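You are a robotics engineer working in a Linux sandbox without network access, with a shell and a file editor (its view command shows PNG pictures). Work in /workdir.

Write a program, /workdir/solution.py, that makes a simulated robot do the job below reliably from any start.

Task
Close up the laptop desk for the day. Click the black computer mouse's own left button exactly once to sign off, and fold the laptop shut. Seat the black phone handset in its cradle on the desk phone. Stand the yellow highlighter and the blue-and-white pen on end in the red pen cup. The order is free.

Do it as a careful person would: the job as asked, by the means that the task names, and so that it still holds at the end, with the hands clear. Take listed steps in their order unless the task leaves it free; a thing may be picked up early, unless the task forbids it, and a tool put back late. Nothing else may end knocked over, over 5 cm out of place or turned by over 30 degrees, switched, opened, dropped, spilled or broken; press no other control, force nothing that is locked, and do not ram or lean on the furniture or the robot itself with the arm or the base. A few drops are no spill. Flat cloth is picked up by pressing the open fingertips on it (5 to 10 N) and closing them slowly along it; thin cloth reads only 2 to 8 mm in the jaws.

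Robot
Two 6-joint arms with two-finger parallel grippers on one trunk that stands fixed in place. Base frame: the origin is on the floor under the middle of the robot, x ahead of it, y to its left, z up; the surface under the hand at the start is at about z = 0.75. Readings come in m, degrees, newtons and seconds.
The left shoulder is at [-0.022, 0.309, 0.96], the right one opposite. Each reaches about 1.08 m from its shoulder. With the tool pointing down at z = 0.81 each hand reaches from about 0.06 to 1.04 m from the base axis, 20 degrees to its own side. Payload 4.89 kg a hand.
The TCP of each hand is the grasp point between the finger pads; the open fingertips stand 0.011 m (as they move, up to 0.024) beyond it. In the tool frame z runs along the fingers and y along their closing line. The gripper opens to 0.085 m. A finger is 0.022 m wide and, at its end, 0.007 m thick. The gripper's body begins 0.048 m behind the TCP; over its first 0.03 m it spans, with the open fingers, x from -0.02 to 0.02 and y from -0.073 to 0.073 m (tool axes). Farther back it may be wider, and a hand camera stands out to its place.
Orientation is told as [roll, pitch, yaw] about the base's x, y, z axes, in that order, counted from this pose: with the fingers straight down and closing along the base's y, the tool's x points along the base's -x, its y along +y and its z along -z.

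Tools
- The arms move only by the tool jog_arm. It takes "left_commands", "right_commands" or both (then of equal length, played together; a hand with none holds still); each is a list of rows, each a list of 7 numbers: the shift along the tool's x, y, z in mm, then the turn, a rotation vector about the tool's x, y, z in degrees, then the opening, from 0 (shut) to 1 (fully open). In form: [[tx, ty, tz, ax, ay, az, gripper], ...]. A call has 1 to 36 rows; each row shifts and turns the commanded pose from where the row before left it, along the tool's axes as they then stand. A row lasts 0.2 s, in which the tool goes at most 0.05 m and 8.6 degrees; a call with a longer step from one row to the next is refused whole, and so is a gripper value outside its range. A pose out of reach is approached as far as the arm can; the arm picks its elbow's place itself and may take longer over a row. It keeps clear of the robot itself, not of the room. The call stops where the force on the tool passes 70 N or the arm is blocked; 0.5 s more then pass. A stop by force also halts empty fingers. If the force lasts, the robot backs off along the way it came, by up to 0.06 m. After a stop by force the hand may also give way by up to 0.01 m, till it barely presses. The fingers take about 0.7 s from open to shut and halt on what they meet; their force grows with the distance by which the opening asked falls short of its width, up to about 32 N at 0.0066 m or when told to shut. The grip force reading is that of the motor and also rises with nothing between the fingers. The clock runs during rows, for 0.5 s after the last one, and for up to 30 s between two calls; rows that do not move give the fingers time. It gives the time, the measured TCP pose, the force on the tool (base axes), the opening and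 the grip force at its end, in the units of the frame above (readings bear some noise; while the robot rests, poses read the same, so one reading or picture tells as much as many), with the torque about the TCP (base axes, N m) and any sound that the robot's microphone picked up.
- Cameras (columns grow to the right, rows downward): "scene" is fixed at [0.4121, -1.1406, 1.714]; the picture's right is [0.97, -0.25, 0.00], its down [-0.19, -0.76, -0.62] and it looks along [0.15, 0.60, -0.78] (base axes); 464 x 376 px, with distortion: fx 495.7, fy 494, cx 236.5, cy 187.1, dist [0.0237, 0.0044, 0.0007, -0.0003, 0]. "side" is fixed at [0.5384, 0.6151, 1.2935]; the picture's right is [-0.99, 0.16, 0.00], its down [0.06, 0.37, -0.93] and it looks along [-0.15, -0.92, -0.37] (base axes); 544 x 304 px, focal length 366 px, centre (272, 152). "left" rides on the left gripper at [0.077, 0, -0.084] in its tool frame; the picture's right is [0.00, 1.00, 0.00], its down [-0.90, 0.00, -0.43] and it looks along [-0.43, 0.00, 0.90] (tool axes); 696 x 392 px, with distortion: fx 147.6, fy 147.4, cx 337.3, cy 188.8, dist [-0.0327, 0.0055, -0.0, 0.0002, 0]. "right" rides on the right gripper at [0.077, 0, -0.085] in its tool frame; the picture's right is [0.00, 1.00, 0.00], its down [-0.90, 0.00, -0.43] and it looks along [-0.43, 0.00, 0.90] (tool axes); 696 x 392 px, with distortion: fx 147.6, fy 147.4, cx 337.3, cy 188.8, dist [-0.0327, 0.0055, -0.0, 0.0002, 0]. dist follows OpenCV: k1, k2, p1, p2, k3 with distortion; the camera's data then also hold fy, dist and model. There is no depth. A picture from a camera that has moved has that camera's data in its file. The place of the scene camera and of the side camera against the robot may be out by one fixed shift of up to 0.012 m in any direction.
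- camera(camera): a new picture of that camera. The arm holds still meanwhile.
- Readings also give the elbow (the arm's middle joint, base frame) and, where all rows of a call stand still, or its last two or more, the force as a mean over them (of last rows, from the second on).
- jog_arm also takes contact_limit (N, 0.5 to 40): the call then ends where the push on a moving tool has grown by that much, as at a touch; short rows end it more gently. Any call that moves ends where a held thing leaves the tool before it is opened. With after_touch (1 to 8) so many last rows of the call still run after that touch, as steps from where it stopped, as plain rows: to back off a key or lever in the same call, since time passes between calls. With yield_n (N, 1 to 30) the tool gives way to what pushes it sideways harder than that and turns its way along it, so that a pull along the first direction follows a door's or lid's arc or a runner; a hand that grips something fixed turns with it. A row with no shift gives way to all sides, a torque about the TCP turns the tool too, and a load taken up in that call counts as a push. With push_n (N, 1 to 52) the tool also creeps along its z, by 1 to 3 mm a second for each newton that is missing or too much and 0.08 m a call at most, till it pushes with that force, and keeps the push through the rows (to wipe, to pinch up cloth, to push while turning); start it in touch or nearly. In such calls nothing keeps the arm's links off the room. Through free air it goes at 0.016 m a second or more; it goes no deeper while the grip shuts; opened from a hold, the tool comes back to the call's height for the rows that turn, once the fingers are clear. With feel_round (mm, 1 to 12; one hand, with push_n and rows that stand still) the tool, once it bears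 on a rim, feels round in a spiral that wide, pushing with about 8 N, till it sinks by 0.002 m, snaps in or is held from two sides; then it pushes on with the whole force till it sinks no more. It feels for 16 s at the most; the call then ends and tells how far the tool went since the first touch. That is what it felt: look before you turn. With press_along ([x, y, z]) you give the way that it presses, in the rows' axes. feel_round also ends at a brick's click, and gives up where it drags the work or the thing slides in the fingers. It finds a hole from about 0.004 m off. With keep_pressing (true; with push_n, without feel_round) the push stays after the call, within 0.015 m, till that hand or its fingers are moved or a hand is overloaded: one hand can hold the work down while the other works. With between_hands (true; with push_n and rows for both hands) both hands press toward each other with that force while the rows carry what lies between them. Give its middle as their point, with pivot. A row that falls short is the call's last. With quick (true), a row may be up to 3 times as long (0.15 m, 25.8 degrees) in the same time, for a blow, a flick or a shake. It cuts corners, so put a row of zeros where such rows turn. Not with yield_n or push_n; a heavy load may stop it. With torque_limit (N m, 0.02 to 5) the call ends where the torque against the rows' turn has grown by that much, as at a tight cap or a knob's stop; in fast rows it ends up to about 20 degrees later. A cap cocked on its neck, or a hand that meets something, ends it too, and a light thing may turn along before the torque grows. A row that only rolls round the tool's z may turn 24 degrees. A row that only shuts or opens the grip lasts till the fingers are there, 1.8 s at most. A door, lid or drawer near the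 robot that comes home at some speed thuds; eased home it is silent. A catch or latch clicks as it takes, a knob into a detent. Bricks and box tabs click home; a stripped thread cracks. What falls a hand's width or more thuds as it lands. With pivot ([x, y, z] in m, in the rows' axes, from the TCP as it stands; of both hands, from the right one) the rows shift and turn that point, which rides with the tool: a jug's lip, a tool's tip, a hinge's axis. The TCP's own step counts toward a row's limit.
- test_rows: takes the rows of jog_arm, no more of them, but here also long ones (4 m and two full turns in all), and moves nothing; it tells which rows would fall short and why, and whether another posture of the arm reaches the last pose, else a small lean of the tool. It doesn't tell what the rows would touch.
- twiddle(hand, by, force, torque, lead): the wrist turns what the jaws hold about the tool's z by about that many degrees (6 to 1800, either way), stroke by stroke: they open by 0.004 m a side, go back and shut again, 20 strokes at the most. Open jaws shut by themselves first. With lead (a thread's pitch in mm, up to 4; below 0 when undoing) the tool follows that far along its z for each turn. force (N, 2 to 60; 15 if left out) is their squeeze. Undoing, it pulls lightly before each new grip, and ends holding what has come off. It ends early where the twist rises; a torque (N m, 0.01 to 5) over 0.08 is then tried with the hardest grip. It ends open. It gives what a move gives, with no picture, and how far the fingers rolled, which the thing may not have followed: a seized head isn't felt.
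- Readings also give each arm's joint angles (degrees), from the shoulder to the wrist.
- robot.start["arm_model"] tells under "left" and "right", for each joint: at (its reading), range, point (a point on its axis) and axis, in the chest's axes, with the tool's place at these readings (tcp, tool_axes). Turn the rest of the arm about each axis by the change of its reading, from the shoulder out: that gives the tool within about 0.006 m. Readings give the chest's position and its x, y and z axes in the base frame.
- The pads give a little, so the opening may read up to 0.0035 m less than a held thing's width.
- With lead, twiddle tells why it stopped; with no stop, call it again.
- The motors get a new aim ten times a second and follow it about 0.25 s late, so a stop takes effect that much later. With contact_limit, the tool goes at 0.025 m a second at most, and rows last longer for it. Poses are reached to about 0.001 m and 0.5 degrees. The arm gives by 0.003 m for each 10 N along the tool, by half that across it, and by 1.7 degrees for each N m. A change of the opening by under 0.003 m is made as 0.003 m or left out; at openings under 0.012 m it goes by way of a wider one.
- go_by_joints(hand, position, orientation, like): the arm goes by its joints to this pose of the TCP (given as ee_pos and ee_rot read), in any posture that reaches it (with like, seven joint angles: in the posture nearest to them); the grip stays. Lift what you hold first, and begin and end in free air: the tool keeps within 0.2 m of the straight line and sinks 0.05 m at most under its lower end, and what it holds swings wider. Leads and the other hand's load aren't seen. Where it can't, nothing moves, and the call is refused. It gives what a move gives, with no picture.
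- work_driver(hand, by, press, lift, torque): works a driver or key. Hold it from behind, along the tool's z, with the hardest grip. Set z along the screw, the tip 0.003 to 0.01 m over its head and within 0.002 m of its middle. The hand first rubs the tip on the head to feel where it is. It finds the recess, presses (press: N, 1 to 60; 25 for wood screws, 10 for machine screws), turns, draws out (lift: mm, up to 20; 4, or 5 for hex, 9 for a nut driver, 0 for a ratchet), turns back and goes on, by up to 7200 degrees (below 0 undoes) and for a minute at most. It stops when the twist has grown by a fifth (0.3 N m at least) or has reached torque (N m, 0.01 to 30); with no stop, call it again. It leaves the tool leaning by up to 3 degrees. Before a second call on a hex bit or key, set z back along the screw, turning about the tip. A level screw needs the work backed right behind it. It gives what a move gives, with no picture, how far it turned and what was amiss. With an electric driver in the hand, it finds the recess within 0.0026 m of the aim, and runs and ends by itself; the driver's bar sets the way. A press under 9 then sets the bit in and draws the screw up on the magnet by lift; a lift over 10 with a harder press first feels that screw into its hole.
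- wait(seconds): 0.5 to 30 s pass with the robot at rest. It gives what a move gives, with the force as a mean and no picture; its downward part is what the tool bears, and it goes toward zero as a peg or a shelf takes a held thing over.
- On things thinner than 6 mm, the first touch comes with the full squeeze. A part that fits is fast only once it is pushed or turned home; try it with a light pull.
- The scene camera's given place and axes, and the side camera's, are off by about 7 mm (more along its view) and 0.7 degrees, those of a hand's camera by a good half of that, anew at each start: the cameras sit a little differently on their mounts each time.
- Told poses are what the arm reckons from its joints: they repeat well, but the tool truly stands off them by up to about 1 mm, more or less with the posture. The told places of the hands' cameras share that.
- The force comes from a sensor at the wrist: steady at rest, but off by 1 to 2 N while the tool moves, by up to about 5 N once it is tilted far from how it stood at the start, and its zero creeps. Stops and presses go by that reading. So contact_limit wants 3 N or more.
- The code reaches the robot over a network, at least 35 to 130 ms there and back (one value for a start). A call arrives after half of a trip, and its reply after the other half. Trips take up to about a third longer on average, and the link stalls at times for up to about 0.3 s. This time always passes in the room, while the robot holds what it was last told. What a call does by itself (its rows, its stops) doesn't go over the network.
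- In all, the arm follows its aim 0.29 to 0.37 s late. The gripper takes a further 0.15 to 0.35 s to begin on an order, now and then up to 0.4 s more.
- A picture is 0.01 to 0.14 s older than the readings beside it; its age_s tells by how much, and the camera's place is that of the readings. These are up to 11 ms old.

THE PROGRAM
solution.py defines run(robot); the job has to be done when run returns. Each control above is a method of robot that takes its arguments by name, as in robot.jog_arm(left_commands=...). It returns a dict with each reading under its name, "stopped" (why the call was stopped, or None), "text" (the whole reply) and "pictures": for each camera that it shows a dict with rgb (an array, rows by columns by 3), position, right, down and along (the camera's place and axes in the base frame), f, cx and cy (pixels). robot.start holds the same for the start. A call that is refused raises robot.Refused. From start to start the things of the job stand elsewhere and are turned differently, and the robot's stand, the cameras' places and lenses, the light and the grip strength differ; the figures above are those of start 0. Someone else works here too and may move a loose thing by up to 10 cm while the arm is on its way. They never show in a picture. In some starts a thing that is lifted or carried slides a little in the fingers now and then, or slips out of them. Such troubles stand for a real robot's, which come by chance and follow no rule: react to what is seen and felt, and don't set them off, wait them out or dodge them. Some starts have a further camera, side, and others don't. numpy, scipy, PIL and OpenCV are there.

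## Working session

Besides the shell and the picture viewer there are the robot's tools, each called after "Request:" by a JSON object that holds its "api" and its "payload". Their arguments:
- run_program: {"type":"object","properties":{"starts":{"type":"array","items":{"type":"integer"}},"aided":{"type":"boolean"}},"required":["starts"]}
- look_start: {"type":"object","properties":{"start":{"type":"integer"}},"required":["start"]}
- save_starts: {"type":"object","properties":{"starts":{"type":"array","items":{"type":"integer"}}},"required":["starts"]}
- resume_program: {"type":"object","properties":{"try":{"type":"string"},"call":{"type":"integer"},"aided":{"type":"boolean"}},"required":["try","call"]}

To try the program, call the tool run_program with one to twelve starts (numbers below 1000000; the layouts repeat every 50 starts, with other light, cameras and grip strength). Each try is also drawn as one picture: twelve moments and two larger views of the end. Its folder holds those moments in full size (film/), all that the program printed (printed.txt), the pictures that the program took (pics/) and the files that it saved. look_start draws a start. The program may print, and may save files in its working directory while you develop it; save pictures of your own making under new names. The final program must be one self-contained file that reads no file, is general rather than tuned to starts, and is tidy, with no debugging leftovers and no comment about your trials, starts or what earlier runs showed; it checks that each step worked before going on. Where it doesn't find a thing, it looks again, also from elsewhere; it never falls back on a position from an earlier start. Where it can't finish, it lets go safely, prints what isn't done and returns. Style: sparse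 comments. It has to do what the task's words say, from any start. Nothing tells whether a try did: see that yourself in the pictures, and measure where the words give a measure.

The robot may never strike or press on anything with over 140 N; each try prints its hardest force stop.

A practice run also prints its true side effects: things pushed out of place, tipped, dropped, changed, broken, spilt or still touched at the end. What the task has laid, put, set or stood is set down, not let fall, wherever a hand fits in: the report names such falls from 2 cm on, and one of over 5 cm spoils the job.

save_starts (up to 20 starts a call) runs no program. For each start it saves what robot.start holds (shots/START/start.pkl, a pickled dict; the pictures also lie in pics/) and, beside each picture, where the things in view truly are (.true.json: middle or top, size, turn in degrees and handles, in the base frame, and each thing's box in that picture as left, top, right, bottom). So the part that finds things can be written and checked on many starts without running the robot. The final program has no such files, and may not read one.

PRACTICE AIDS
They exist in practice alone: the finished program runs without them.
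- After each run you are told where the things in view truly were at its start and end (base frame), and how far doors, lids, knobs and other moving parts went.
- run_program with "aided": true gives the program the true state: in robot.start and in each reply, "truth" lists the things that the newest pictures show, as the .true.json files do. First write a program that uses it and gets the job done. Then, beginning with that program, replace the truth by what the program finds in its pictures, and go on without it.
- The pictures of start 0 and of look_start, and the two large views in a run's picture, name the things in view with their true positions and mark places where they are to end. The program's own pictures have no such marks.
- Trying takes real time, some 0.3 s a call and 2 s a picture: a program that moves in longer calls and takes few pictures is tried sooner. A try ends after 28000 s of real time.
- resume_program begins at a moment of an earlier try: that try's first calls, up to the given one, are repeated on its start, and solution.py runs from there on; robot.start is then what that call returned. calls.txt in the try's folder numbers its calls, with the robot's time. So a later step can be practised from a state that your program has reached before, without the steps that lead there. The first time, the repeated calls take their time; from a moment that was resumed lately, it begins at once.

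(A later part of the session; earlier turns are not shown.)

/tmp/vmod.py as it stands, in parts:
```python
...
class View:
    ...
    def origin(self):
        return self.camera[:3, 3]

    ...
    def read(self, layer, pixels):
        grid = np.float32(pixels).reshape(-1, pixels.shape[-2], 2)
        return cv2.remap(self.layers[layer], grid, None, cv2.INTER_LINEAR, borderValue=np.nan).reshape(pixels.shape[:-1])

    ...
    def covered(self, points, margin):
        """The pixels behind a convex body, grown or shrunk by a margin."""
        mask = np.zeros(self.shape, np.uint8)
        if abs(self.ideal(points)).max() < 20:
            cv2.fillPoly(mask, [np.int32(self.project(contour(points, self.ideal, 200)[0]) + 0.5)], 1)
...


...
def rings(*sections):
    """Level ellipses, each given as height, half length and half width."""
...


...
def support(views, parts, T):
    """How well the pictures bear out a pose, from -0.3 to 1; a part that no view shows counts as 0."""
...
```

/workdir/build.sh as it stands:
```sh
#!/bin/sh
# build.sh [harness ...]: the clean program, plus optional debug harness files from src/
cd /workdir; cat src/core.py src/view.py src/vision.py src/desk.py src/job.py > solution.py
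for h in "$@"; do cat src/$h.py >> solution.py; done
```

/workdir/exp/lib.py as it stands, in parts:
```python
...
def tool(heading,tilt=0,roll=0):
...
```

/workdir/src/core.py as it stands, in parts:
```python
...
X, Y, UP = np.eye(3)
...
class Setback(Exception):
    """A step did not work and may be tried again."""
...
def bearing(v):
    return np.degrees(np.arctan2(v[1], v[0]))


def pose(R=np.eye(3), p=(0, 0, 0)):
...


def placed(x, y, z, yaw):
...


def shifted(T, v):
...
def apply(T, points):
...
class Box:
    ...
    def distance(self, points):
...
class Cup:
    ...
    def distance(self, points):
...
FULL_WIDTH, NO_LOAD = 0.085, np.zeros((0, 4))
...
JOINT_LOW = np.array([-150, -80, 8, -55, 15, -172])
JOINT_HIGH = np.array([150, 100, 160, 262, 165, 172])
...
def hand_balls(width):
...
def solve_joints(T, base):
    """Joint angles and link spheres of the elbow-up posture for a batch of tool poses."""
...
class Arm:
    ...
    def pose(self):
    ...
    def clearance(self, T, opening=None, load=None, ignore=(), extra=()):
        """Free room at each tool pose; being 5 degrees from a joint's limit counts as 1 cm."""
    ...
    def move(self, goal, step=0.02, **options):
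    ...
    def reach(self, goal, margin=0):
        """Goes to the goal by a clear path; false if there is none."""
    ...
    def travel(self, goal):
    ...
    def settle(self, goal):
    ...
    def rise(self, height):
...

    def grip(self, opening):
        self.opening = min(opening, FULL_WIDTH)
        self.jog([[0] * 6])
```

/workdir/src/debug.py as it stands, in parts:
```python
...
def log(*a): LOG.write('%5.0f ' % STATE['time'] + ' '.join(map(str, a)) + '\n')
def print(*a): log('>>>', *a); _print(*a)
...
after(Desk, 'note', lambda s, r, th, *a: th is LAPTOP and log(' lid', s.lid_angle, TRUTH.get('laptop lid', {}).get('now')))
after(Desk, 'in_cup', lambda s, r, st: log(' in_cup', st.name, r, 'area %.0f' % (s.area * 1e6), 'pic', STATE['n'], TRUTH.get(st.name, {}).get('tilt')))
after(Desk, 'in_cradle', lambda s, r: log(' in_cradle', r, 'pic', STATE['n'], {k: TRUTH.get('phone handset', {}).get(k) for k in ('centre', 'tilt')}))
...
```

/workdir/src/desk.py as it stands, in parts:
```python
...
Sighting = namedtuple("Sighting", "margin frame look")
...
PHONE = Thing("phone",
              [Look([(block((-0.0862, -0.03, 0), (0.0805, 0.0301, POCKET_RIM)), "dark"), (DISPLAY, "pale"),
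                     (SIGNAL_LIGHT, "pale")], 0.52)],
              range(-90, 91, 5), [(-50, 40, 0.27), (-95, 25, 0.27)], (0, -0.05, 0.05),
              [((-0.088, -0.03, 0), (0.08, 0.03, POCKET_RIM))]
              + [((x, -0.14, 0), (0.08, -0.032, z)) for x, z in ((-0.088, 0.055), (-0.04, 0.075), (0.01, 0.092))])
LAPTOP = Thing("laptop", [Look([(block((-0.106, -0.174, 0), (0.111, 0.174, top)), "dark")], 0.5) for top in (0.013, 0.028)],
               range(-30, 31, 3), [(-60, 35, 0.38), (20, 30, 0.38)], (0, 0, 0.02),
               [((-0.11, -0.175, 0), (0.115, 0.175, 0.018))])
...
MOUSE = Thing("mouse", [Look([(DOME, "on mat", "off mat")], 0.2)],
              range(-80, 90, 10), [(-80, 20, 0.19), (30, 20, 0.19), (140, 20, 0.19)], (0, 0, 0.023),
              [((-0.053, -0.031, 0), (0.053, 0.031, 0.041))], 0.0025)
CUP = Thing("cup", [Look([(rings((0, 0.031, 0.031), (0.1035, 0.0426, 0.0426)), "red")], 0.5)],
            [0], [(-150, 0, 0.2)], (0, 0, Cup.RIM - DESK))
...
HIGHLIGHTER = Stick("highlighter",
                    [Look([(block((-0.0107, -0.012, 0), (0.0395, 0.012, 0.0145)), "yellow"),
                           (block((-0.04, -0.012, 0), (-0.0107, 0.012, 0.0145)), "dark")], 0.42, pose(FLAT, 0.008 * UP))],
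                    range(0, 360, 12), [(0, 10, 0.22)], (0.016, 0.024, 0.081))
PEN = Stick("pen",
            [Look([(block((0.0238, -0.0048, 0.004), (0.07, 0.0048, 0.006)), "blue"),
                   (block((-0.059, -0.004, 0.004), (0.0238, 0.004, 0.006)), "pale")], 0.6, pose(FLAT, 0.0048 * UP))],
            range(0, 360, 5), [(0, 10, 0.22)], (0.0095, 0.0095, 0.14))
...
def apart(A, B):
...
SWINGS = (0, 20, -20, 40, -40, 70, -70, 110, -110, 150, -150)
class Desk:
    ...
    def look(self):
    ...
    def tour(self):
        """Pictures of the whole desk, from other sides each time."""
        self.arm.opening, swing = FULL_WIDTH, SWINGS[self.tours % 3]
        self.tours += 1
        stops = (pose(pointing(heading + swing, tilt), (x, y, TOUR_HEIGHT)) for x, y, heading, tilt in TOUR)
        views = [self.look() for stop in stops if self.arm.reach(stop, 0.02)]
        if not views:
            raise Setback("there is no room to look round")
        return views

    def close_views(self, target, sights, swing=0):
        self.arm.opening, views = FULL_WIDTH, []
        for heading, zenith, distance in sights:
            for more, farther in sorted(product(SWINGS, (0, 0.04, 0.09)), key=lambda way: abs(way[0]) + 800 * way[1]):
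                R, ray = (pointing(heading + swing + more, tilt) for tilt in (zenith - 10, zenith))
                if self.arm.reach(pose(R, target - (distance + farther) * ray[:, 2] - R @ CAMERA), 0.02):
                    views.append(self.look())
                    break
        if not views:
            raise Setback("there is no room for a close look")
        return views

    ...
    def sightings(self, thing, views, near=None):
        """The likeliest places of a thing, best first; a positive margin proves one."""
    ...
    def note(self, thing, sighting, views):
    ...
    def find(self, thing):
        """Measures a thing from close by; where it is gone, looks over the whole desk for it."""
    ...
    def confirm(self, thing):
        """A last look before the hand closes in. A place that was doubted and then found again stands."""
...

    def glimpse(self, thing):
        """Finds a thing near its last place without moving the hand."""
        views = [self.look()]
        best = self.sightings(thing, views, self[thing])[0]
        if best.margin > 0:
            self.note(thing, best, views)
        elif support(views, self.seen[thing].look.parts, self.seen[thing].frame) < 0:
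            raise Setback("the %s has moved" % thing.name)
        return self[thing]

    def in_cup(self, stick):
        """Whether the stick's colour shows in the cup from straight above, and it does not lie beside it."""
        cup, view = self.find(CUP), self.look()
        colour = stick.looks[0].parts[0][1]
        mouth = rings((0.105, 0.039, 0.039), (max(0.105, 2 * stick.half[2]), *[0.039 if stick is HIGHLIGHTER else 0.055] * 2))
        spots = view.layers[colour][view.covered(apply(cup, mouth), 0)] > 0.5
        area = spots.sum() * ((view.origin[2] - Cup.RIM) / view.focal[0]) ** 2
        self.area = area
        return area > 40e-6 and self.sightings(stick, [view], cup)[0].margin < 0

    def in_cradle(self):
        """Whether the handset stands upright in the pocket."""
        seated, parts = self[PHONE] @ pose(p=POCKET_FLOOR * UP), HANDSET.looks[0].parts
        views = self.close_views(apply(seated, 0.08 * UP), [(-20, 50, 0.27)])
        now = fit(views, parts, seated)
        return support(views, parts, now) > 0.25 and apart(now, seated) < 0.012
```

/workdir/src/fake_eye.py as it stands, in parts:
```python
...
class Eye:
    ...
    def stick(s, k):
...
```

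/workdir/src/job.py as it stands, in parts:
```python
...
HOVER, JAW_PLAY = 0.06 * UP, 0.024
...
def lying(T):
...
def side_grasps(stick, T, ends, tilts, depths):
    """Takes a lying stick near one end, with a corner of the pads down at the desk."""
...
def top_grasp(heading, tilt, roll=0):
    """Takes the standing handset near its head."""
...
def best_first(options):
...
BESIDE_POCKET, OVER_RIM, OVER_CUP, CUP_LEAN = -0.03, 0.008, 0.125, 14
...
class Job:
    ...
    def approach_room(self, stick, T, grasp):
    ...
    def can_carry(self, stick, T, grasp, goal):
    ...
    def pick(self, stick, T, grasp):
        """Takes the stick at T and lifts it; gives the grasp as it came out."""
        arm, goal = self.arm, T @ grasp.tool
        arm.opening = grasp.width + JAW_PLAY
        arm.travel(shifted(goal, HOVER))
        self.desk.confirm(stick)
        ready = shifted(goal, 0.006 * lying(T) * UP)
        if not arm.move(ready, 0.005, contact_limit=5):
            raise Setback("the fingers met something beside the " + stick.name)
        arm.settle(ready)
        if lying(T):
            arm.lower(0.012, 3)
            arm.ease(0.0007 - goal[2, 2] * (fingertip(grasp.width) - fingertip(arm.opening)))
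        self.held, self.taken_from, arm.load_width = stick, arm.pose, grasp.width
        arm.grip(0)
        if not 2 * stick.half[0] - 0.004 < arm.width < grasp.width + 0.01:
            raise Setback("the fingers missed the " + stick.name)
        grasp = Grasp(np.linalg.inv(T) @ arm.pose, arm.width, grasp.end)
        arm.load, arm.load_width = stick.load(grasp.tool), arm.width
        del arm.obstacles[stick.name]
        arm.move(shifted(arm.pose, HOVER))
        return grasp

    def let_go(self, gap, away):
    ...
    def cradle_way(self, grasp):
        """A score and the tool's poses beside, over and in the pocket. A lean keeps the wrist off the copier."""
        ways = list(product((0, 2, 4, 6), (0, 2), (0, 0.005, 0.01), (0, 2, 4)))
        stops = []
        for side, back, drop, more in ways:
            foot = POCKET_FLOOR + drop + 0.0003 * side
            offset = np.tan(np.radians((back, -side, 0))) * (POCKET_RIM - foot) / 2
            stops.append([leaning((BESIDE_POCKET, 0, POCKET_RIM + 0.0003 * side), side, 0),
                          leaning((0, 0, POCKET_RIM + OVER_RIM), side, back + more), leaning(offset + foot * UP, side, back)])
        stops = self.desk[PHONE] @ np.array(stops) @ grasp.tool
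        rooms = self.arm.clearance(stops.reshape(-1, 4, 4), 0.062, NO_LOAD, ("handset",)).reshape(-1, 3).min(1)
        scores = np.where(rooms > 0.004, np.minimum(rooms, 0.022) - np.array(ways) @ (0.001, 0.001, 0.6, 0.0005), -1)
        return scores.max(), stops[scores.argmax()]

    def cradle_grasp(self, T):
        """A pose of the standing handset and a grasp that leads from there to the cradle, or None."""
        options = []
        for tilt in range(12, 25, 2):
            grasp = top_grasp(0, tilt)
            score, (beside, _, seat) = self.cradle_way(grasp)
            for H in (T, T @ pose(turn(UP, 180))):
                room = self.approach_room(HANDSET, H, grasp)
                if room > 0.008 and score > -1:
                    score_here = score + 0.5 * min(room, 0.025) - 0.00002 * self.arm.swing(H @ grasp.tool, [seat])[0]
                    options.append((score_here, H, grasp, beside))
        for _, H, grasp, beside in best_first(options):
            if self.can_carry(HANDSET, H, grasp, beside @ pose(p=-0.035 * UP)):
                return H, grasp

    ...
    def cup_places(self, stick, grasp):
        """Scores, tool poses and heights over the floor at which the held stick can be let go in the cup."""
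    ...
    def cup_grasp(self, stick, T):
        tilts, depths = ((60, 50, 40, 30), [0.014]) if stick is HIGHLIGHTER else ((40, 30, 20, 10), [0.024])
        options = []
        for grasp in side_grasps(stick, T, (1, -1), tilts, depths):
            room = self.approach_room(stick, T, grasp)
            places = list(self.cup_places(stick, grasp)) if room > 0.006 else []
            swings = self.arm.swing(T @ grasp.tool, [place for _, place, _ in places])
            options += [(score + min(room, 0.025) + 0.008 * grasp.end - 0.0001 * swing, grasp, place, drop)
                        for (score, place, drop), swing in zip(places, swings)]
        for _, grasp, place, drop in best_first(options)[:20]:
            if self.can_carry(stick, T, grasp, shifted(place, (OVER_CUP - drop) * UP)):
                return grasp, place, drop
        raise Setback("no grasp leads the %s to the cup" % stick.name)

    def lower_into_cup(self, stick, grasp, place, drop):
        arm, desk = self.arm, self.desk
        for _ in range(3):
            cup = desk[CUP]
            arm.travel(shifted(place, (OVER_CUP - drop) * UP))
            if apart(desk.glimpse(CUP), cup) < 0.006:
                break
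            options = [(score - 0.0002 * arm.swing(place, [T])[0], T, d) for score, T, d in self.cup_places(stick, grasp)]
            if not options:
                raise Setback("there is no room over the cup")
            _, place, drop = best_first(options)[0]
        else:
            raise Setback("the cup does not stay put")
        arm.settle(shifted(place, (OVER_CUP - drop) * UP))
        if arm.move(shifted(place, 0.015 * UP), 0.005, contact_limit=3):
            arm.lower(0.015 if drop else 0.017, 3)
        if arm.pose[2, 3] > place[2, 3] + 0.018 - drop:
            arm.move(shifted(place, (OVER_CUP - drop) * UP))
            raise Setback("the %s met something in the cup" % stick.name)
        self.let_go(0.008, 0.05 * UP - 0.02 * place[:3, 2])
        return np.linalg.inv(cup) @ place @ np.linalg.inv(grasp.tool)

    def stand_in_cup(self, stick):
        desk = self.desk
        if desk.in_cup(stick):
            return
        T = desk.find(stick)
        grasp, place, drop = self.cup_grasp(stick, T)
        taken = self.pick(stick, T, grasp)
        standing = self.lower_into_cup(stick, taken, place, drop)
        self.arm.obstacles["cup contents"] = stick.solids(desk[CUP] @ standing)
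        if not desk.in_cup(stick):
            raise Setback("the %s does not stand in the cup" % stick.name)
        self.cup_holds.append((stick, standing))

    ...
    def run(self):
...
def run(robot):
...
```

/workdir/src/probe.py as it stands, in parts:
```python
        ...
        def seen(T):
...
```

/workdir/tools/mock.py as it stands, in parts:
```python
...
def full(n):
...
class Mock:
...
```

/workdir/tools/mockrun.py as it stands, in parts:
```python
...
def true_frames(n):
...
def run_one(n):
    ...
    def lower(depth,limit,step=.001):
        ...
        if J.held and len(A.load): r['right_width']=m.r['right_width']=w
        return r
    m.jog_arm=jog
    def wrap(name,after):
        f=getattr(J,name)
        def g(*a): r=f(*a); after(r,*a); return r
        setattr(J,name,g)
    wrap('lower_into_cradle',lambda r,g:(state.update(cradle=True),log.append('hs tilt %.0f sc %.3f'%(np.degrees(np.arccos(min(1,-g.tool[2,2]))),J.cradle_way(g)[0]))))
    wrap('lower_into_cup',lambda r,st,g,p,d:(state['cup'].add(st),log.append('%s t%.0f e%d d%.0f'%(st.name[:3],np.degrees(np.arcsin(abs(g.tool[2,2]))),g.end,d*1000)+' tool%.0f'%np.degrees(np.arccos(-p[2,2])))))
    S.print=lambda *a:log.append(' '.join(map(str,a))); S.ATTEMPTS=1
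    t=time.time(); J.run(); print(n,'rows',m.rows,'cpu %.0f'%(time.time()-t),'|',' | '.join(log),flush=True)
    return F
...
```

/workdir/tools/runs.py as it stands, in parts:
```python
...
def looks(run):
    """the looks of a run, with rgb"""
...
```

```bash
cd /workdir; cat > exp/cw3.py <<'E'
import sys,os; sys.path.insert(0,'/workdir/tools'); sys.path.insert(0,'/workdir')
from mockrun import *
np.set_printoptions(precision=3,suppress=True,linewidth=200)
m=Mock(0); F,look=true_frames(0); J=Job(m); D=J.desk
S.support=lambda v,p,T:-abs(np.degrees(np.arctan2(T[0,2],T[2,2]))-75)
for dx,dy,a in ((0,0,1.5),(0,0,-1.5),(0,.1,0),(0,-.05,0),(-.05,0,0),(.05,.05,0),(.05,-.05,0),(.1,0,0),(.104,-.003,0),(.1,0,1.5),(.1,0,-1.5),(.11,0,0),(.12,0,0),(.1,.05,0),(.1,-.05,0),(.15,0,0),(.15,.05,0)):
    D.seen.clear()
    for th in (PHONE,LAPTOP): D.note(th,Sighting(.3,shifted(F[th],(dx,dy,0))@placed(0,0,0,a*(th is PHONE)),look[th]),0)
    row=[]
    for tilt in range(12,31,2):
        g=top_grasp(0,tilt); sc,st=J.cradle_way(g); H=np.linalg.inv(D[PHONE])@st[2]@np.linalg.inv(g.tool)
        row.append('%d:'%tilt+('-' if sc==-1 else '%.0f/d%.0f'%(1000*J.arm.clearance(st,.062,NO_LOAD).min(),1000*(H[2,3]-.087))))
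    print(dx,dy,a,' '.join(row))
E
OMP_NUM_THREADS=1 python exp/cw3.py; python - <<'E'
import sys; sys.path.insert(0,'/workdir/tools')
from mock import *
from collections import Counter
print(Counter((round(full(n)['phone cradle']['top'][0]-.839,2),round(full(n)['phone cradle']['top'][1]+.854,2)) for n in range(40)))
E
```

```text
0 0 1.5 12:4/d1 14:7/d1 16:10/d1 18:10/d1 20:9/d1 22:8/d6 24:5/d11 26:- 28:- 30:-
0 0 -1.5 12:4/d1 14:7/d1 16:10/d1 18:10/d1 20:9/d1 22:9/d6 24:7/d11 26:- 28:- 30:-
0 0.1 0 12:4/d1 14:7/d1 16:10/d1 18:10/d1 20:9/d1 22:10/d6 24:9/d11 26:- 28:- 30:-
0 -0.05 0 12:4/d1 14:7/d1 16:10/d1 18:10/d1 20:9/d1 22:6/d6 24:5/d11 26:- 28:- 30:-
-0.05 0 0 12:4/d1 14:7/d1 16:10/d1 18:10/d1 20:9/d1 22:6/d6 24:5/d11 26:- 28:- 30:-
0.05 0.05 0 12:4/d1 14:7/d1 16:10/d1 18:10/d1 20:9/d1 22:10/d6 24:8/d11 26:- 28:- 30:-
0.05 -0.05 0 12:- 14:7/d1 16:10/d1 18:10/d1 20:9/d1 22:9/d6 24:7/d11 26:- 28:- 30:-
0.1 0 0 12:- 14:- 16:- 18:- 20:- 22:8/d11 24:8/d11 26:- 28:- 30:-
0.104 -0.003 0 12:- 14:- 16:- 18:- 20:- 22:5/d11 24:- 26:- 28:- 30:-
0.1 0 1.5 12:- 14:- 16:- 18:- 20:7/d6 22:7/d11 24:8/d11 26:- 28:- 30:-
0.1 0 -1.5 12:- 14:- 16:- 18:- 20:- 22:8/d11 24:- 26:- 28:- 30:-
0.11 0 0 12:- 14:- 16:- 18:- 20:- 22:- 24:- 26:- 28:- 30:-
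0.12 0 0 12:- 14:- 16:- 18:- 20:- 22:- 24:- 26:- 28:- 30:-
0.1 0.05 0 12:- 14:- 16:10/d1 18:10/d1 20:9/d1 22:10/d6 24:9/d11 26:- 28:- 30:-
0.1 -0.05 0 12:- 14:- 16:- 18:- 20:- 22:- 24:- 26:- 28:- 30:-
0.15 0 0 12:- 14:- 16:- 18:- 20:- 22:- 24:- 26:- 28:- 30:-
0.15 0.05 0 12:- 14:- 16:- 18:- 20:- 22:- 24:- 26:- 28:- 30:-
Counter({(0.0, 0.05): 17, (0.0, 0.0): 11, (0.05, 0.0): 11, (0.1, 0.0): 1})
```

```bash
cd /workdir; sed -i 's/ways = list(product((0, 2, 4, 6), (0, 2), (0, 0.005, 0.01), (0, 2, 4)))/ways = list(product((4, 6, 8, 10), (0, 2, 4), (0, 0.005, 0.01), (0, 2, 4)))/' src/job.py; ./build.sh; sed -i "s|'%.0f/d%.0f'%(1000\*J.arm.clearance(st,.062,NO_LOAD).min(),1000\*(H\[2,3\]-.087))|'%.0f/d%.0f/s%.0f/b%.0f'%(1000*J.arm.clearance(st,.062,NO_LOAD).min(),1000*(H[2,3]-.087),np.degrees(H[1,2]),-np.degrees(H[0,2]))|" exp/cw3.py; OMP_NUM_THREADS=1 python exp/cw3.py
```

```text
0 0 1.5 12:15/d1/s8/b4 14:17/d1/s8/b4 16:13/d2/s8/b2 18:10/d1/s6/b2 20:9/d1/s6/b-0 22:8/d6/s6/b0 24:7/d2/s10/b0 26:6/d7/s10/b-0 28:- 30:-
0 0 -1.5 12:15/d1/s8/b4 14:17/d1/s8/b4 16:13/d2/s8/b2 18:10/d1/s6/b2 20:9/d1/s6/b0 22:9/d6/s6/b-0 24:7/d2/s10/b-0 26:5/d7/s10/b-0 28:- 30:-
0 0.1 0 12:15/d1/s8/b4 14:17/d1/s8/b4 16:13/d2/s8/b2 18:10/d1/s6/b2 20:9/d1/s6/b-0 22:10/d6/s6/b-0 24:7/d2/s10/b0 26:5/d7/s10/b-0 28:- 30:-
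0 -0.05 0 12:15/d1/s8/b4 14:17/d1/s8/b4 16:13/d2/s8/b2 18:10/d1/s6/b2 20:9/d1/s6/b-0 22:6/d6/s4/b-0 24:7/d2/s10/b0 26:5/d7/s10/b-0 28:- 30:-
-0.05 0 0 12:15/d1/s8/b4 14:17/d1/s8/b4 16:13/d2/s8/b2 18:10/d1/s6/b2 20:9/d1/s6/b-0 22:6/d6/s4/b-0 24:7/d2/s10/b0 26:5/d7/s10/b-0 28:- 30:-
0.05 0.05 0 12:15/d1/s8/b4 14:17/d1/s8/b4 16:13/d2/s8/b2 18:10/d1/s6/b2 20:9/d1/s6/b-0 22:10/d6/s6/b-0 24:7/d2/s10/b0 26:5/d7/s10/b-0 28:- 30:-
0.05 -0.05 0 12:10/d1/s6/b4 14:17/d1/s8/b4 16:13/d2/s8/b2 18:10/d1/s6/b2 20:9/d1/s6/b-0 22:9/d6/s6/b-0 24:7/d2/s10/b0 26:5/d7/s10/b-0 28:- 30:-
0.1 0 0 12:- 14:- 16:- 18:9/d6/s6/b4 20:11/d11/s8/b4 22:8/d11/s6/b2 24:8/d11/s6/b0 26:5/d12/s8/b-0 28:- 30:-
0.104 -0.003 0 12:- 14:- 16:- 18:- 20:8/d11/s6/b4 22:5/d11/s6/b2 24:5/d12/s8/b2 26:4/d12/s10/b2 28:- 30:-
0.1 0 1.5 12:- 14:- 16:- 18:13/d11/s6/b4 20:7/d6/s6/b2 22:7/d11/s6/b2 24:8/d11/s6/b0 26:6/d7/s10/b-0 28:- 30:-
0.1 0 -1.5 12:- 14:- 16:- 18:- 20:8/d11/s6/b4 22:8/d11/s6/b2 24:5/d12/s8/b2 26:5/d12/s8/b-0 28:- 30:-
0.11 0 0 12:- 14:- 16:- 18:- 20:- 22:4/d11/s8/b4 24:- 26:- 28:- 30:-
0.12 0 0 12:- 14:- 16:- 18:- 20:- 22:- 24:- 26:- 28:- 30:-
0.1 0.05 0 12:- 14:10/d1/s6/b4 16:14/d1/s8/b4 18:10/d1/s6/b2 20:9/d1/s6/b-0 22:10/d6/s6/b-0 24:7/d2/s10/b0 26:5/d7/s10/b-0 28:- 30:-
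0.1 -0.05 0 12:- 14:- 16:- 18:- 20:- 22:- 24:- 26:- 28:- 30:-
0.15 0 0 12:- 14:- 16:- 18:- 20:- 22:- 24:- 26:- 28:- 30:-
0.15 0.05 0 12:- 14:- 16:- 18:- 20:- 22:- 24:- 26:- 28:- 30:-
```

```bash
cd /workdir; python - <<'E'
s=open('src/desk.py').read()
a=s.index('    def glimpse(self, thing):'); b=s.index('    def in_cradle(self):')
s=s[:a]+'''    def glimpse(self, thing):
        """Where a thing stands now, seen from where the hand is; if it is gone, the hand goes to look and comes back."""
        arm, views, (_, T, look) = self.arm, [self.look()], self.seen[thing]
        best = self.sightings(thing, views, T)[0]
        if best.margin > 0 and apart(best.frame, T) > 0.006:
            self.note(thing, best, views)
        elif best.margin <= 0 and support(views, look.parts, T) < 0:
            here, opening = arm.pose, arm.opening
            arm.rise(0.06)
            self.find(thing)
            arm.opening = opening
            arm.reach(here)
        return self[thing]

    def in_cup(self, stick):
        """Whether the stick's colour shows in the cup from straight above, and it does not lie beside it."""
        cup, view = self.find(CUP), self.look()
        mouth = rings((0.105, 0.039, 0.039), (0.14, 0.055, 0.055) if stick is PEN else (0.1, 0.039, 0.039))
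        spots = view.layers[stick.looks[0].parts[0][1]][view.covered(apply(cup, mouth), 0)] > 0.5
        area = spots.sum() * ((view.origin[2] - Cup.RIM) / view.focal[0]) ** 2
        return area > 40e-6 and self.sightings(stick, [view], cup)[0].margin < 0

'''+s[b:]
s=s.replace("""        self.arm.opening, swing = FULL_WIDTH, SWINGS[self.tours % 3]
        self.tours += 1
""","""        self.arm.open_if_empty()
        swing = SWINGS[self.tours % 3]
        self.tours += 1
""").replace("""        self.arm.opening, views = FULL_WIDTH, []
""","""        self.arm.open_if_empty()
        views = []
""")
open('src/desk.py','w').write(s)
s=open('src/core.py').read()
s=s.replace("""    def grip(self, opening):""","""    def open_if_empty(self):
        if not len(self.load):
            self.opening = FULL_WIDTH

    def grip(self, opening):""")
open('src/core.py','w').write(s)

s=open('src/job.py').read()
s=s.replace("""        arm.travel(shifted(goal, HOVER))
        self.desk.confirm(stick)
        ready =""","""        if lying(T):
            for height in (0.115 * UP, HOVER):
                arm.travel(shifted(goal, height))
                if CUP in self.desk.seen:
                    self.desk.glimpse(CUP)
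        arm.travel(shifted(goal, HOVER))
        self.desk.confirm(stick)
        if self.approach_room(stick, T, grasp) < 0.003:
            raise Setback("something has come in the way of the hand")
        ready =""")
s=s.replace("""        for _, grasp, place, drop in best_first(options)[:20]:
            if self.can_carry(stick, T, grasp, shifted(place, (OVER_CUP - drop) * UP)):
                return grasp, place, drop
""","""        for _, grasp, place, drop in best_first(options)[:20]:
            if self.can_carry(stick, T, grasp, shifted(place, (OVER_CUP - drop) * UP)):
                return grasp
""")
a=s.index('    def lower_into_cup('); b=s.index('    def stand_in_cup(')
s=s[:a]+'''    def hover_over_cup(self, stick, grasp):
        arm = self.arm
        options = [(score - 0.0001 * arm.swing(arm.pose, [place])[0], place, drop)
                   for score, place, drop in self.cup_places(stick, grasp)]
        for _, place, drop in best_first(options)[:12]:
            if arm.reach(shifted(place, (OVER_CUP - drop) * UP)):
                return place, drop
        raise Setback("there is no room over the cup")

    def lower_into_cup(self, stick, grasp):
        """Gives the stick's pose in the cup's frame."""
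        arm, desk = self.arm, self.desk
        for _ in range(3):
            cup = desk[CUP]
            place, drop = self.hover_over_cup(stick, grasp)
            if apart(desk.glimpse(CUP), cup) == 0:
                break
        else:
            raise Setback("the cup does not stay put")
        arm.settle(shifted(place, (OVER_CUP - drop) * UP))
        if arm.move(shifted(place, 0.015 * UP), 0.005, contact_limit=3):
            arm.lower(0.015 if drop else 0.017, 3)
        if arm.pose[2, 3] > place[2, 3] + 0.018 - drop:
            arm.move(shifted(place, (OVER_CUP - drop) * UP))
            raise Setback("the %s met something in the cup" % stick.name)
        self.let_go(0.008, 0.05 * UP - 0.02 * place[:3, 2])
        return np.linalg.inv(cup) @ place @ np.linalg.inv(grasp.tool)

'''+s[b:]
s=s.replace("""        grasp, place, drop = self.cup_grasp(stick, T)
        taken = self.pick(stick, T, grasp)
        standing = self.lower_into_cup(stick, taken, place, drop)
""","""        desk.glimpse(CUP)
        standing = self.lower_into_cup(stick, self.pick(stick, T, self.cup_grasp(stick, T)))
""")
s=s.replace("scores = np.where(rooms > 0.004, np.minimum(rooms, 0.022) - np.array(ways) @ (0.001, 0.001, 0.6, 0.0005), -1)",
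"""scores = np.interp(rooms, (0, 0.005, 0.012), (0, 0.015, 0.022)) - np.array(ways) @ (0.001, 0.001, 0.6, 0.0005)
        scores[rooms < 0.001] = -1""")
s=s.replace("for tilt in range(12, 25, 2):","for tilt in range(12, 27, 2):")
open('src/job.py','w').write(s)
s=open('src/debug.py').read()
s=s.replace("'area %.0f' % (s.area * 1e6), ","")
open('src/debug.py','w').write(s)
s=open('tools/mockrun.py').read()
s=s.replace("""wrap('lower_into_cup',lambda r,st,g,p,d:(state['cup'].add(st),log.append('%s t%.0f e%d d%.0f'%(st.name[:3],np.degrees(np.arcsin(abs(g.tool[2,2]))),g.end,d*1000)+' tool%.0f'%np.degrees(np.arccos(-p[2,2])))))""",
"""wrap('hover_over_cup',lambda r,st,g:(state['cup'].add(st),log.append('%s t%.0f e%d d%.0f'%(st.name[:3],np.degrees(np.arcsin(abs(g.tool[2,2]))),g.end,r[1]*1000)+' tool%.0f'%np.degrees(np.arccos(-r[0][2,2])))))""")
s=s.replace("t=time.time(); J.run(); print(n,","t=time.time(); J.run(); print(n,'cup-hl',(F[CUP]-F[HIGHLIGHTER])[:2,3].round(3),")
open('tools/mockrun.py','w').write(s)
E
./build.sh; (OMP_NUM_THREADS=1 timeout 560 python tools/mockrun.py 200-214 > v/m1.txt 2>&1 &) ; OMP_NUM_THREADS=1 timeout 560 python tools/mockrun.py 215-229 > v/m2.txt 2>&1; sleep 20; cat v/m1.txt v/m2.txt | cut -c1-230
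```

```text
200 cup-hl [-0.029  0.248] rows 706 cpu 16 | hs tilt 20 sc 0.012 | lid y0.00 t50 x-1 | hig t60 e1 d0 tool16 | pen t40 e1 d6 tool36 | All done.
201 cup-hl [-0.089  0.13 ] rows 688 cpu 19 | hs tilt 20 sc 0.012 | lid y0.03 t50 x-1 | hig t50 e1 d6 tool26 | pen t40 e1 d6 tool36 | All done.
202 cup-hl [-0.073  0.269] rows 696 cpu 16 | hs tilt 20 sc 0.012 | lid y0.00 t50 x-1 | hig t60 e1 d0 tool16 | pen t30 e1 d6 tool46 | All done.
203 cup-hl [0.058 0.162] rows 639 cpu 15 | hs tilt 20 sc 0.012 | lid y0.00 t50 x-1 | Setback: no grasp leads the highlighter to the cup | pen t30 e1 d0 tool46 | Not done: stand the highlighter in the cup
204 cup-hl [-0.025  0.065] rows 629 cpu 11 | hs tilt 20 sc 0.012 | lid y0.00 t50 x-1 | Setback: no grasp leads the highlighter to the cup | pen t40 e1 d0 tool36 | Not done: stand the highlighter in the cup
205 cup-hl [-0.113  0.268] rows 754 cpu 11 | hs tilt 20 sc 0.012 | lid y0.00 t50 x-1 | hig t60 e1 d0 tool16 | pen t30 e1 d6 tool46 | All done.
206 cup-hl [0.074 0.153] rows 760 cpu 17 | hs tilt 20 sc 0.012 | lid y0.00 t50 x-1 | hig t50 e1 d6 tool26 | pen t10 e1 d6 tool66 | All done.
207 cup-hl [-0.009  0.202] rows 862 cpu 11 | RESTAND | hs tilt 20 sc 0.012 | lid y0.00 t50 x-1 | hig t60 e1 d0 tool16 | pen t40 e1 d6 tool36 | All done.
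208 cup-hl [-0.144  0.223] rows 701 cpu 14 | hs tilt 20 sc 0.012 | lid y0.06 t50 x-1 | hig t60 e1 d0 tool16 | pen t40 e1 d6 tool36 | All done.
209 cup-hl [-0.058  0.144] rows 751 cpu 13 | hs tilt 20 sc 0.012 | lid y0.00 t50 x-1 | hig t60 e1 d0 tool16 | pen t40 e1 d6 tool36 | All done.
210 cup-hl [-0.006  0.157] rows 746 cpu 9 | hs tilt 20 sc 0.012 | lid y0.00 t50 x-1 | hig t60 e1 d0 tool16 | pen t40 e1 d12 tool56 | All done.
211 cup-hl [0.027 0.341] rows 778 cpu 10 | hs tilt 20 sc 0.012 | lid y0.03 t50 x-1 | hig t60 e1 d0 tool16 | pen t20 e-1 d6 tool56 | All done.
212 cup-hl [0.025 0.103] rows 690 cpu 10 | hs tilt 20 sc 0.012 | lid y0.00 t50 x-1 | Setback: no grasp leads the highlighter to the cup | pen t40 e1 d0 tool36 | Not done: stand the highlighter in the cup
213 cup-hl [-0.02   0.195] rows 786 cpu 10 | hs tilt 20 sc 0.012 | lid y0.00 t50 x-1 | hig t60 e1 d0 tool16 | pen t40 e1 d6 tool36 | All done.
214 cup-hl [0.033 0.235] rows 855 cpu 8 | RESTAND | hs tilt 14 sc 0.012 | lid y0.00 t50 x-1 | hig t60 e1 d0 tool16 | pen t20 e1 d6 tool56 | All done.
215 cup-hl [-0.013  0.223] rows 711 cpu 16 | hs tilt 20 sc 0.012 | lid y0.03 t50 x-1 | hig t50 e1 d6 tool26 | pen t40 e1 d6 tool36 | All done.
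216 cup-hl [-0.057  0.071] rows 738 cpu 18 | hs tilt 20 sc 0.012 | lid y0.00 t50 x-1 | hig t50 e1 d6 tool26 | pen t40 e1 d6 tool36 | All done.
217 cup-hl [-0.106  0.162] rows 714 cpu 19 | hs tilt 20 sc 0.012 | lid y0.06 t50 x-1 | hig t50 e1 d6 tool26 | pen t40 e1 d6 tool36 | All done.
218 cup-hl [0.053 0.196] rows 725 cpu 16 | hs tilt 20 sc 0.012 | lid y0.00 t50 x-1 | hig t60 e1 d0 tool16 | pen t40 e1 d6 tool36 | All done.
219 cup-hl [-0.055  0.077] rows 731 cpu 19 | hs tilt 20 sc 0.012 | lid y0.00 t50 x-1 | hig t50 e1 d6 tool26 | pen t40 e1 d6 tool36 | All done.
220 cup-hl [-0.133  0.212] rows 737 cpu 18 | hs tilt 20 sc 0.012 | lid y0.00 t50 x-1 | hig t50 e1 d6 tool26 | pen t40 e1 d6 tool36 | All done.
221 cup-hl [-0.043  0.086] rows 759 cpu 12 | hs tilt 20 sc 0.012 | lid y0.00 t50 x-1 | hig t50 e1 d6 tool26 | pen t20 e1 d6 tool56 | All done.
222 cup-hl [-0.079  0.173] rows 731 cpu 13 | hs tilt 20 sc 0.012 | lid y0.00 t50 x-1 | hig t50 e1 d6 tool26 | pen t30 e1 d6 tool46 | All done.
223 cup-hl [0.117 0.116] rows 661 cpu 11 | hs tilt 20 sc 0.012 | lid y0.00 t50 x-1 | Setback: no grasp leads the highlighter to the cup | pen t40 e1 d0 tool36 | Not done: stand the highlighter in the cup
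224 cup-hl [-0.037  0.145] rows 650 cpu 8 | hs tilt 20 sc 0.012 | lid y0.00 t50 x-1 | Setback: no grasp leads the highlighter to the cup | pen t40 e1 d0 tool36 | Not done: stand the highlighter in the cup
225 cup-hl [0.08  0.199] rows 642 cpu 11 | hs tilt 20 sc 0.012 | lid y0.00 t50 x-1 | Setback: no grasp leads the highlighter to the cup | pen t10 e1 d0 tool66 | Not done: stand the highlighter in the cup
226 cup-hl [0.003 0.204] rows 748 cpu 15 | hs tilt 20 sc 0.012 | lid y0.00 t50 x-1 | hig t60 e1 d0 tool16 | pen t30 e1 d6 tool46 | All done.
227 cup-hl [-0.041  0.221] rows 753 cpu 10 | hs tilt 20 sc 0.012 | lid y0.00 t50 x-1 | hig t60 e1 d0 tool16 | pen t20 e1 d6 tool56 | All done.
228 cup-hl [0.045 0.133] rows 684 cpu 7 | hs tilt 20 sc 0.012 | lid y0.00 t50 x-1 | Setback: no grasp leads the highlighter to the cup | pen t10 e1 d0 tool66 | Not done: stand the highlighter in the cup
229 cup-hl [-0.018  0.135] rows 696 cpu 14 | hs tilt 20 sc 0.012 | lid y0.03 t50 x-1 | hig t60 e1 d0 tool16 | pen t30 e1 d6 tool46 | All done.
```

```bash
cd /workdir; cat > exp/hl.py <<'E'
import sys,os; sys.path.insert(0,'/workdir/tools'); sys.path.insert(0,'/workdir')
from mockrun import *
np.set_printoptions(precision=3,suppress=True,linewidth=200)
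def why(A,T,op,ignore):
    hb=hand_balls(op); q,l,r=solve_joints(T[None],A.base); C=np.vstack([apply(T,hb[:,:3]),l[0]]); R=np.r_[hb[:,3],r]; out=[(.002*np.minimum(q-JOINT_LOW,JOINT_HIGH-q).min(),'joint%d'%np.minimum(q-JOINT_LOW,JOINT_HIGH-q).argmin())]
    for name,g in A.obstacles.items():
        if name not in ignore:
          for k,s in enumerate(g): out.append(((s.distance(C)-R).min(),name[:5]+str(k)))
    return min(out)[1]
for n in map(int,sys.argv[1:]):
    m=Mock(n%40); F,look=true_frames(n); J=Job(m); D=J.desk
    S.support=lambda v,p,T:-abs(np.degrees(np.arctan2(T[0,2],T[2,2]))-0)
    for th in (PHONE,LAPTOP,MOUSE,CUP,HIGHLIGHTER,PEN): D.note(th,Sighting(.3,F[th],look[th]),0)
    T=D[HIGHLIGHTER]; print(n,'hl',T[:2,3],round(bearing(T[:3,2])),'cup',F[CUP][:2,3],'mouse',F[MOUSE][:2,3],'phone',F[PHONE][:2,3])
    for end in (1,-1):
        print('   ',end,' '.join('%d:%.0f %s/%d'%(t,1000*J.approach_room(HIGHLIGHTER,T,g),why(J.arm,T@g.tool,.048,('highlighter','desk')),len(list(J.cup_places(HIGHLIGHTER,g)))) for t in (60,50,40,30,20,10,0) for g in side_grasps(HIGHLIGHTER,T,[end],[t],[.014])))
E
OMP_NUM_THREADS=1 python exp/hl.py 203 204 212 223 224 225 228
```

```text
203 hl [ 0.344 -0.388] 5 cup [ 0.402 -0.225] mouse [ 0.416 -0.46 ] phone [ 0.839 -0.803]
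    1 60:-17 mouse0/22 50:-9 mouse0/19 40:-3 mouse0/0 30:2 mouse0/0 20:6 mouse0/0 10:11 mouse0/0 0:10 joint2/0
    -1 60:-247 joint1/22 50:-200 stand0/19 40:-155 stand0/0 30:-118 stand0/0 20:-1000 joint2/0 10:-16 joint2/0 0:0 joint2/0
204 hl [ 0.426 -0.296] 14 cup [ 0.401 -0.232] mouse [ 0.424 -0.481] phone [ 0.839 -0.803]
    1 60:-7 furni11/22 50:6 furni11/19 40:4 cup0/0 30:1 cup0/0 20:-8 cup0/0 10:-10 cup0/0 0:-13 cup0/0
    -1 60:-292 joint1/22 50:-33 joint2/19 40:-24 joint3/0 30:-11 joint2/0 20:-10 cup0/0 10:-12 cup0/0 0:-18 cup0/0
212 hl [ 0.415 -0.287] 28 cup [ 0.44  -0.184] mouse [ 0.459 -0.672] phone [ 0.889 -0.854]
    1 60:-10 cup0/21 50:-10 cup0/21 40:-10 cup0/0 30:-10 cup0/0 20:-10 cup0/0 10:-10 cup0/0 0:0 cup0/0
    -1 60:-163 stand0/21 50:-1000 joint1/21 40:-30 joint2/0 30:-15 joint2/0 20:-1 joint2/0 10:14 joint2/0 0:15 cup0/0
223 hl [ 0.334 -0.369] 26 cup [ 0.451 -0.253] mouse [ 0.42  -0.634] phone [ 0.889 -0.853]
    1 60:-30 cup0/22 50:-27 cup0/22 40:-11 cup0/0 30:0 cup0/0 20:16 cup0/0 10:23 joint2/0 0:8 joint2/0
    -1 60:-99 joint1/22 50:-85 joint1/22 40:-88 stand0/0 30:-64 stand1/0 20:-1000 joint2/0 10:-17 joint2/0 0:-2 joint2/0
224 hl [ 0.426 -0.375] -26 cup [ 0.389 -0.23 ] mouse [ 0.417 -0.474] phone [ 0.839 -0.804]
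    1 60:-9 mouse0/22 50:-9 mouse0/17 40:-4 mouse0/0 30:-1 mouse0/0 20:2 mouse0/0 10:2 mouse0/0 0:1 mouse0/0
    -1 60:-1000 joint3/22 50:-22 joint3/17 40:-10 joint2/0 30:-4 joint2/0 20:4 joint2/0 10:13 joint5/0 0:9 joint5/0
225 hl [ 0.344 -0.401] -16 cup [ 0.424 -0.203] mouse [ 0.466 -0.503] phone [ 0.889 -0.853]
    1 60:-6 mouse0/22 50:4 mouse0/21 40:16 mouse0/0 30:28 mouse0/0 20:39 mouse0/0 10:24 joint2/0 0:9 joint2/0
    -1 60:-298 joint1/22 50:-266 joint1/21 40:-213 joint1/0 30:-1000 stand0/0 20:-1000 joint2/0 10:-16 joint2/0 0:0 joint2/0
228 hl [ 0.296 -0.271] 27 cup [ 0.342 -0.138] mouse [ 0.347 -0.626] phone [ 0.839 -0.804]
    1 60:-10 cup0/22 50:-10 cup0/21 40:-10 cup0/0 30:-5 cup0/0 20:6 cup0/0 10:20 cup0/0 0:8 joint2/0
    -1 60:-286 joint1/22 50:-234 joint1/21 40:-175 stand0/0 30:-131 stand0/0 20:-1000 joint2/0 10:-19 joint2/0 0:-2 joint2/0
```

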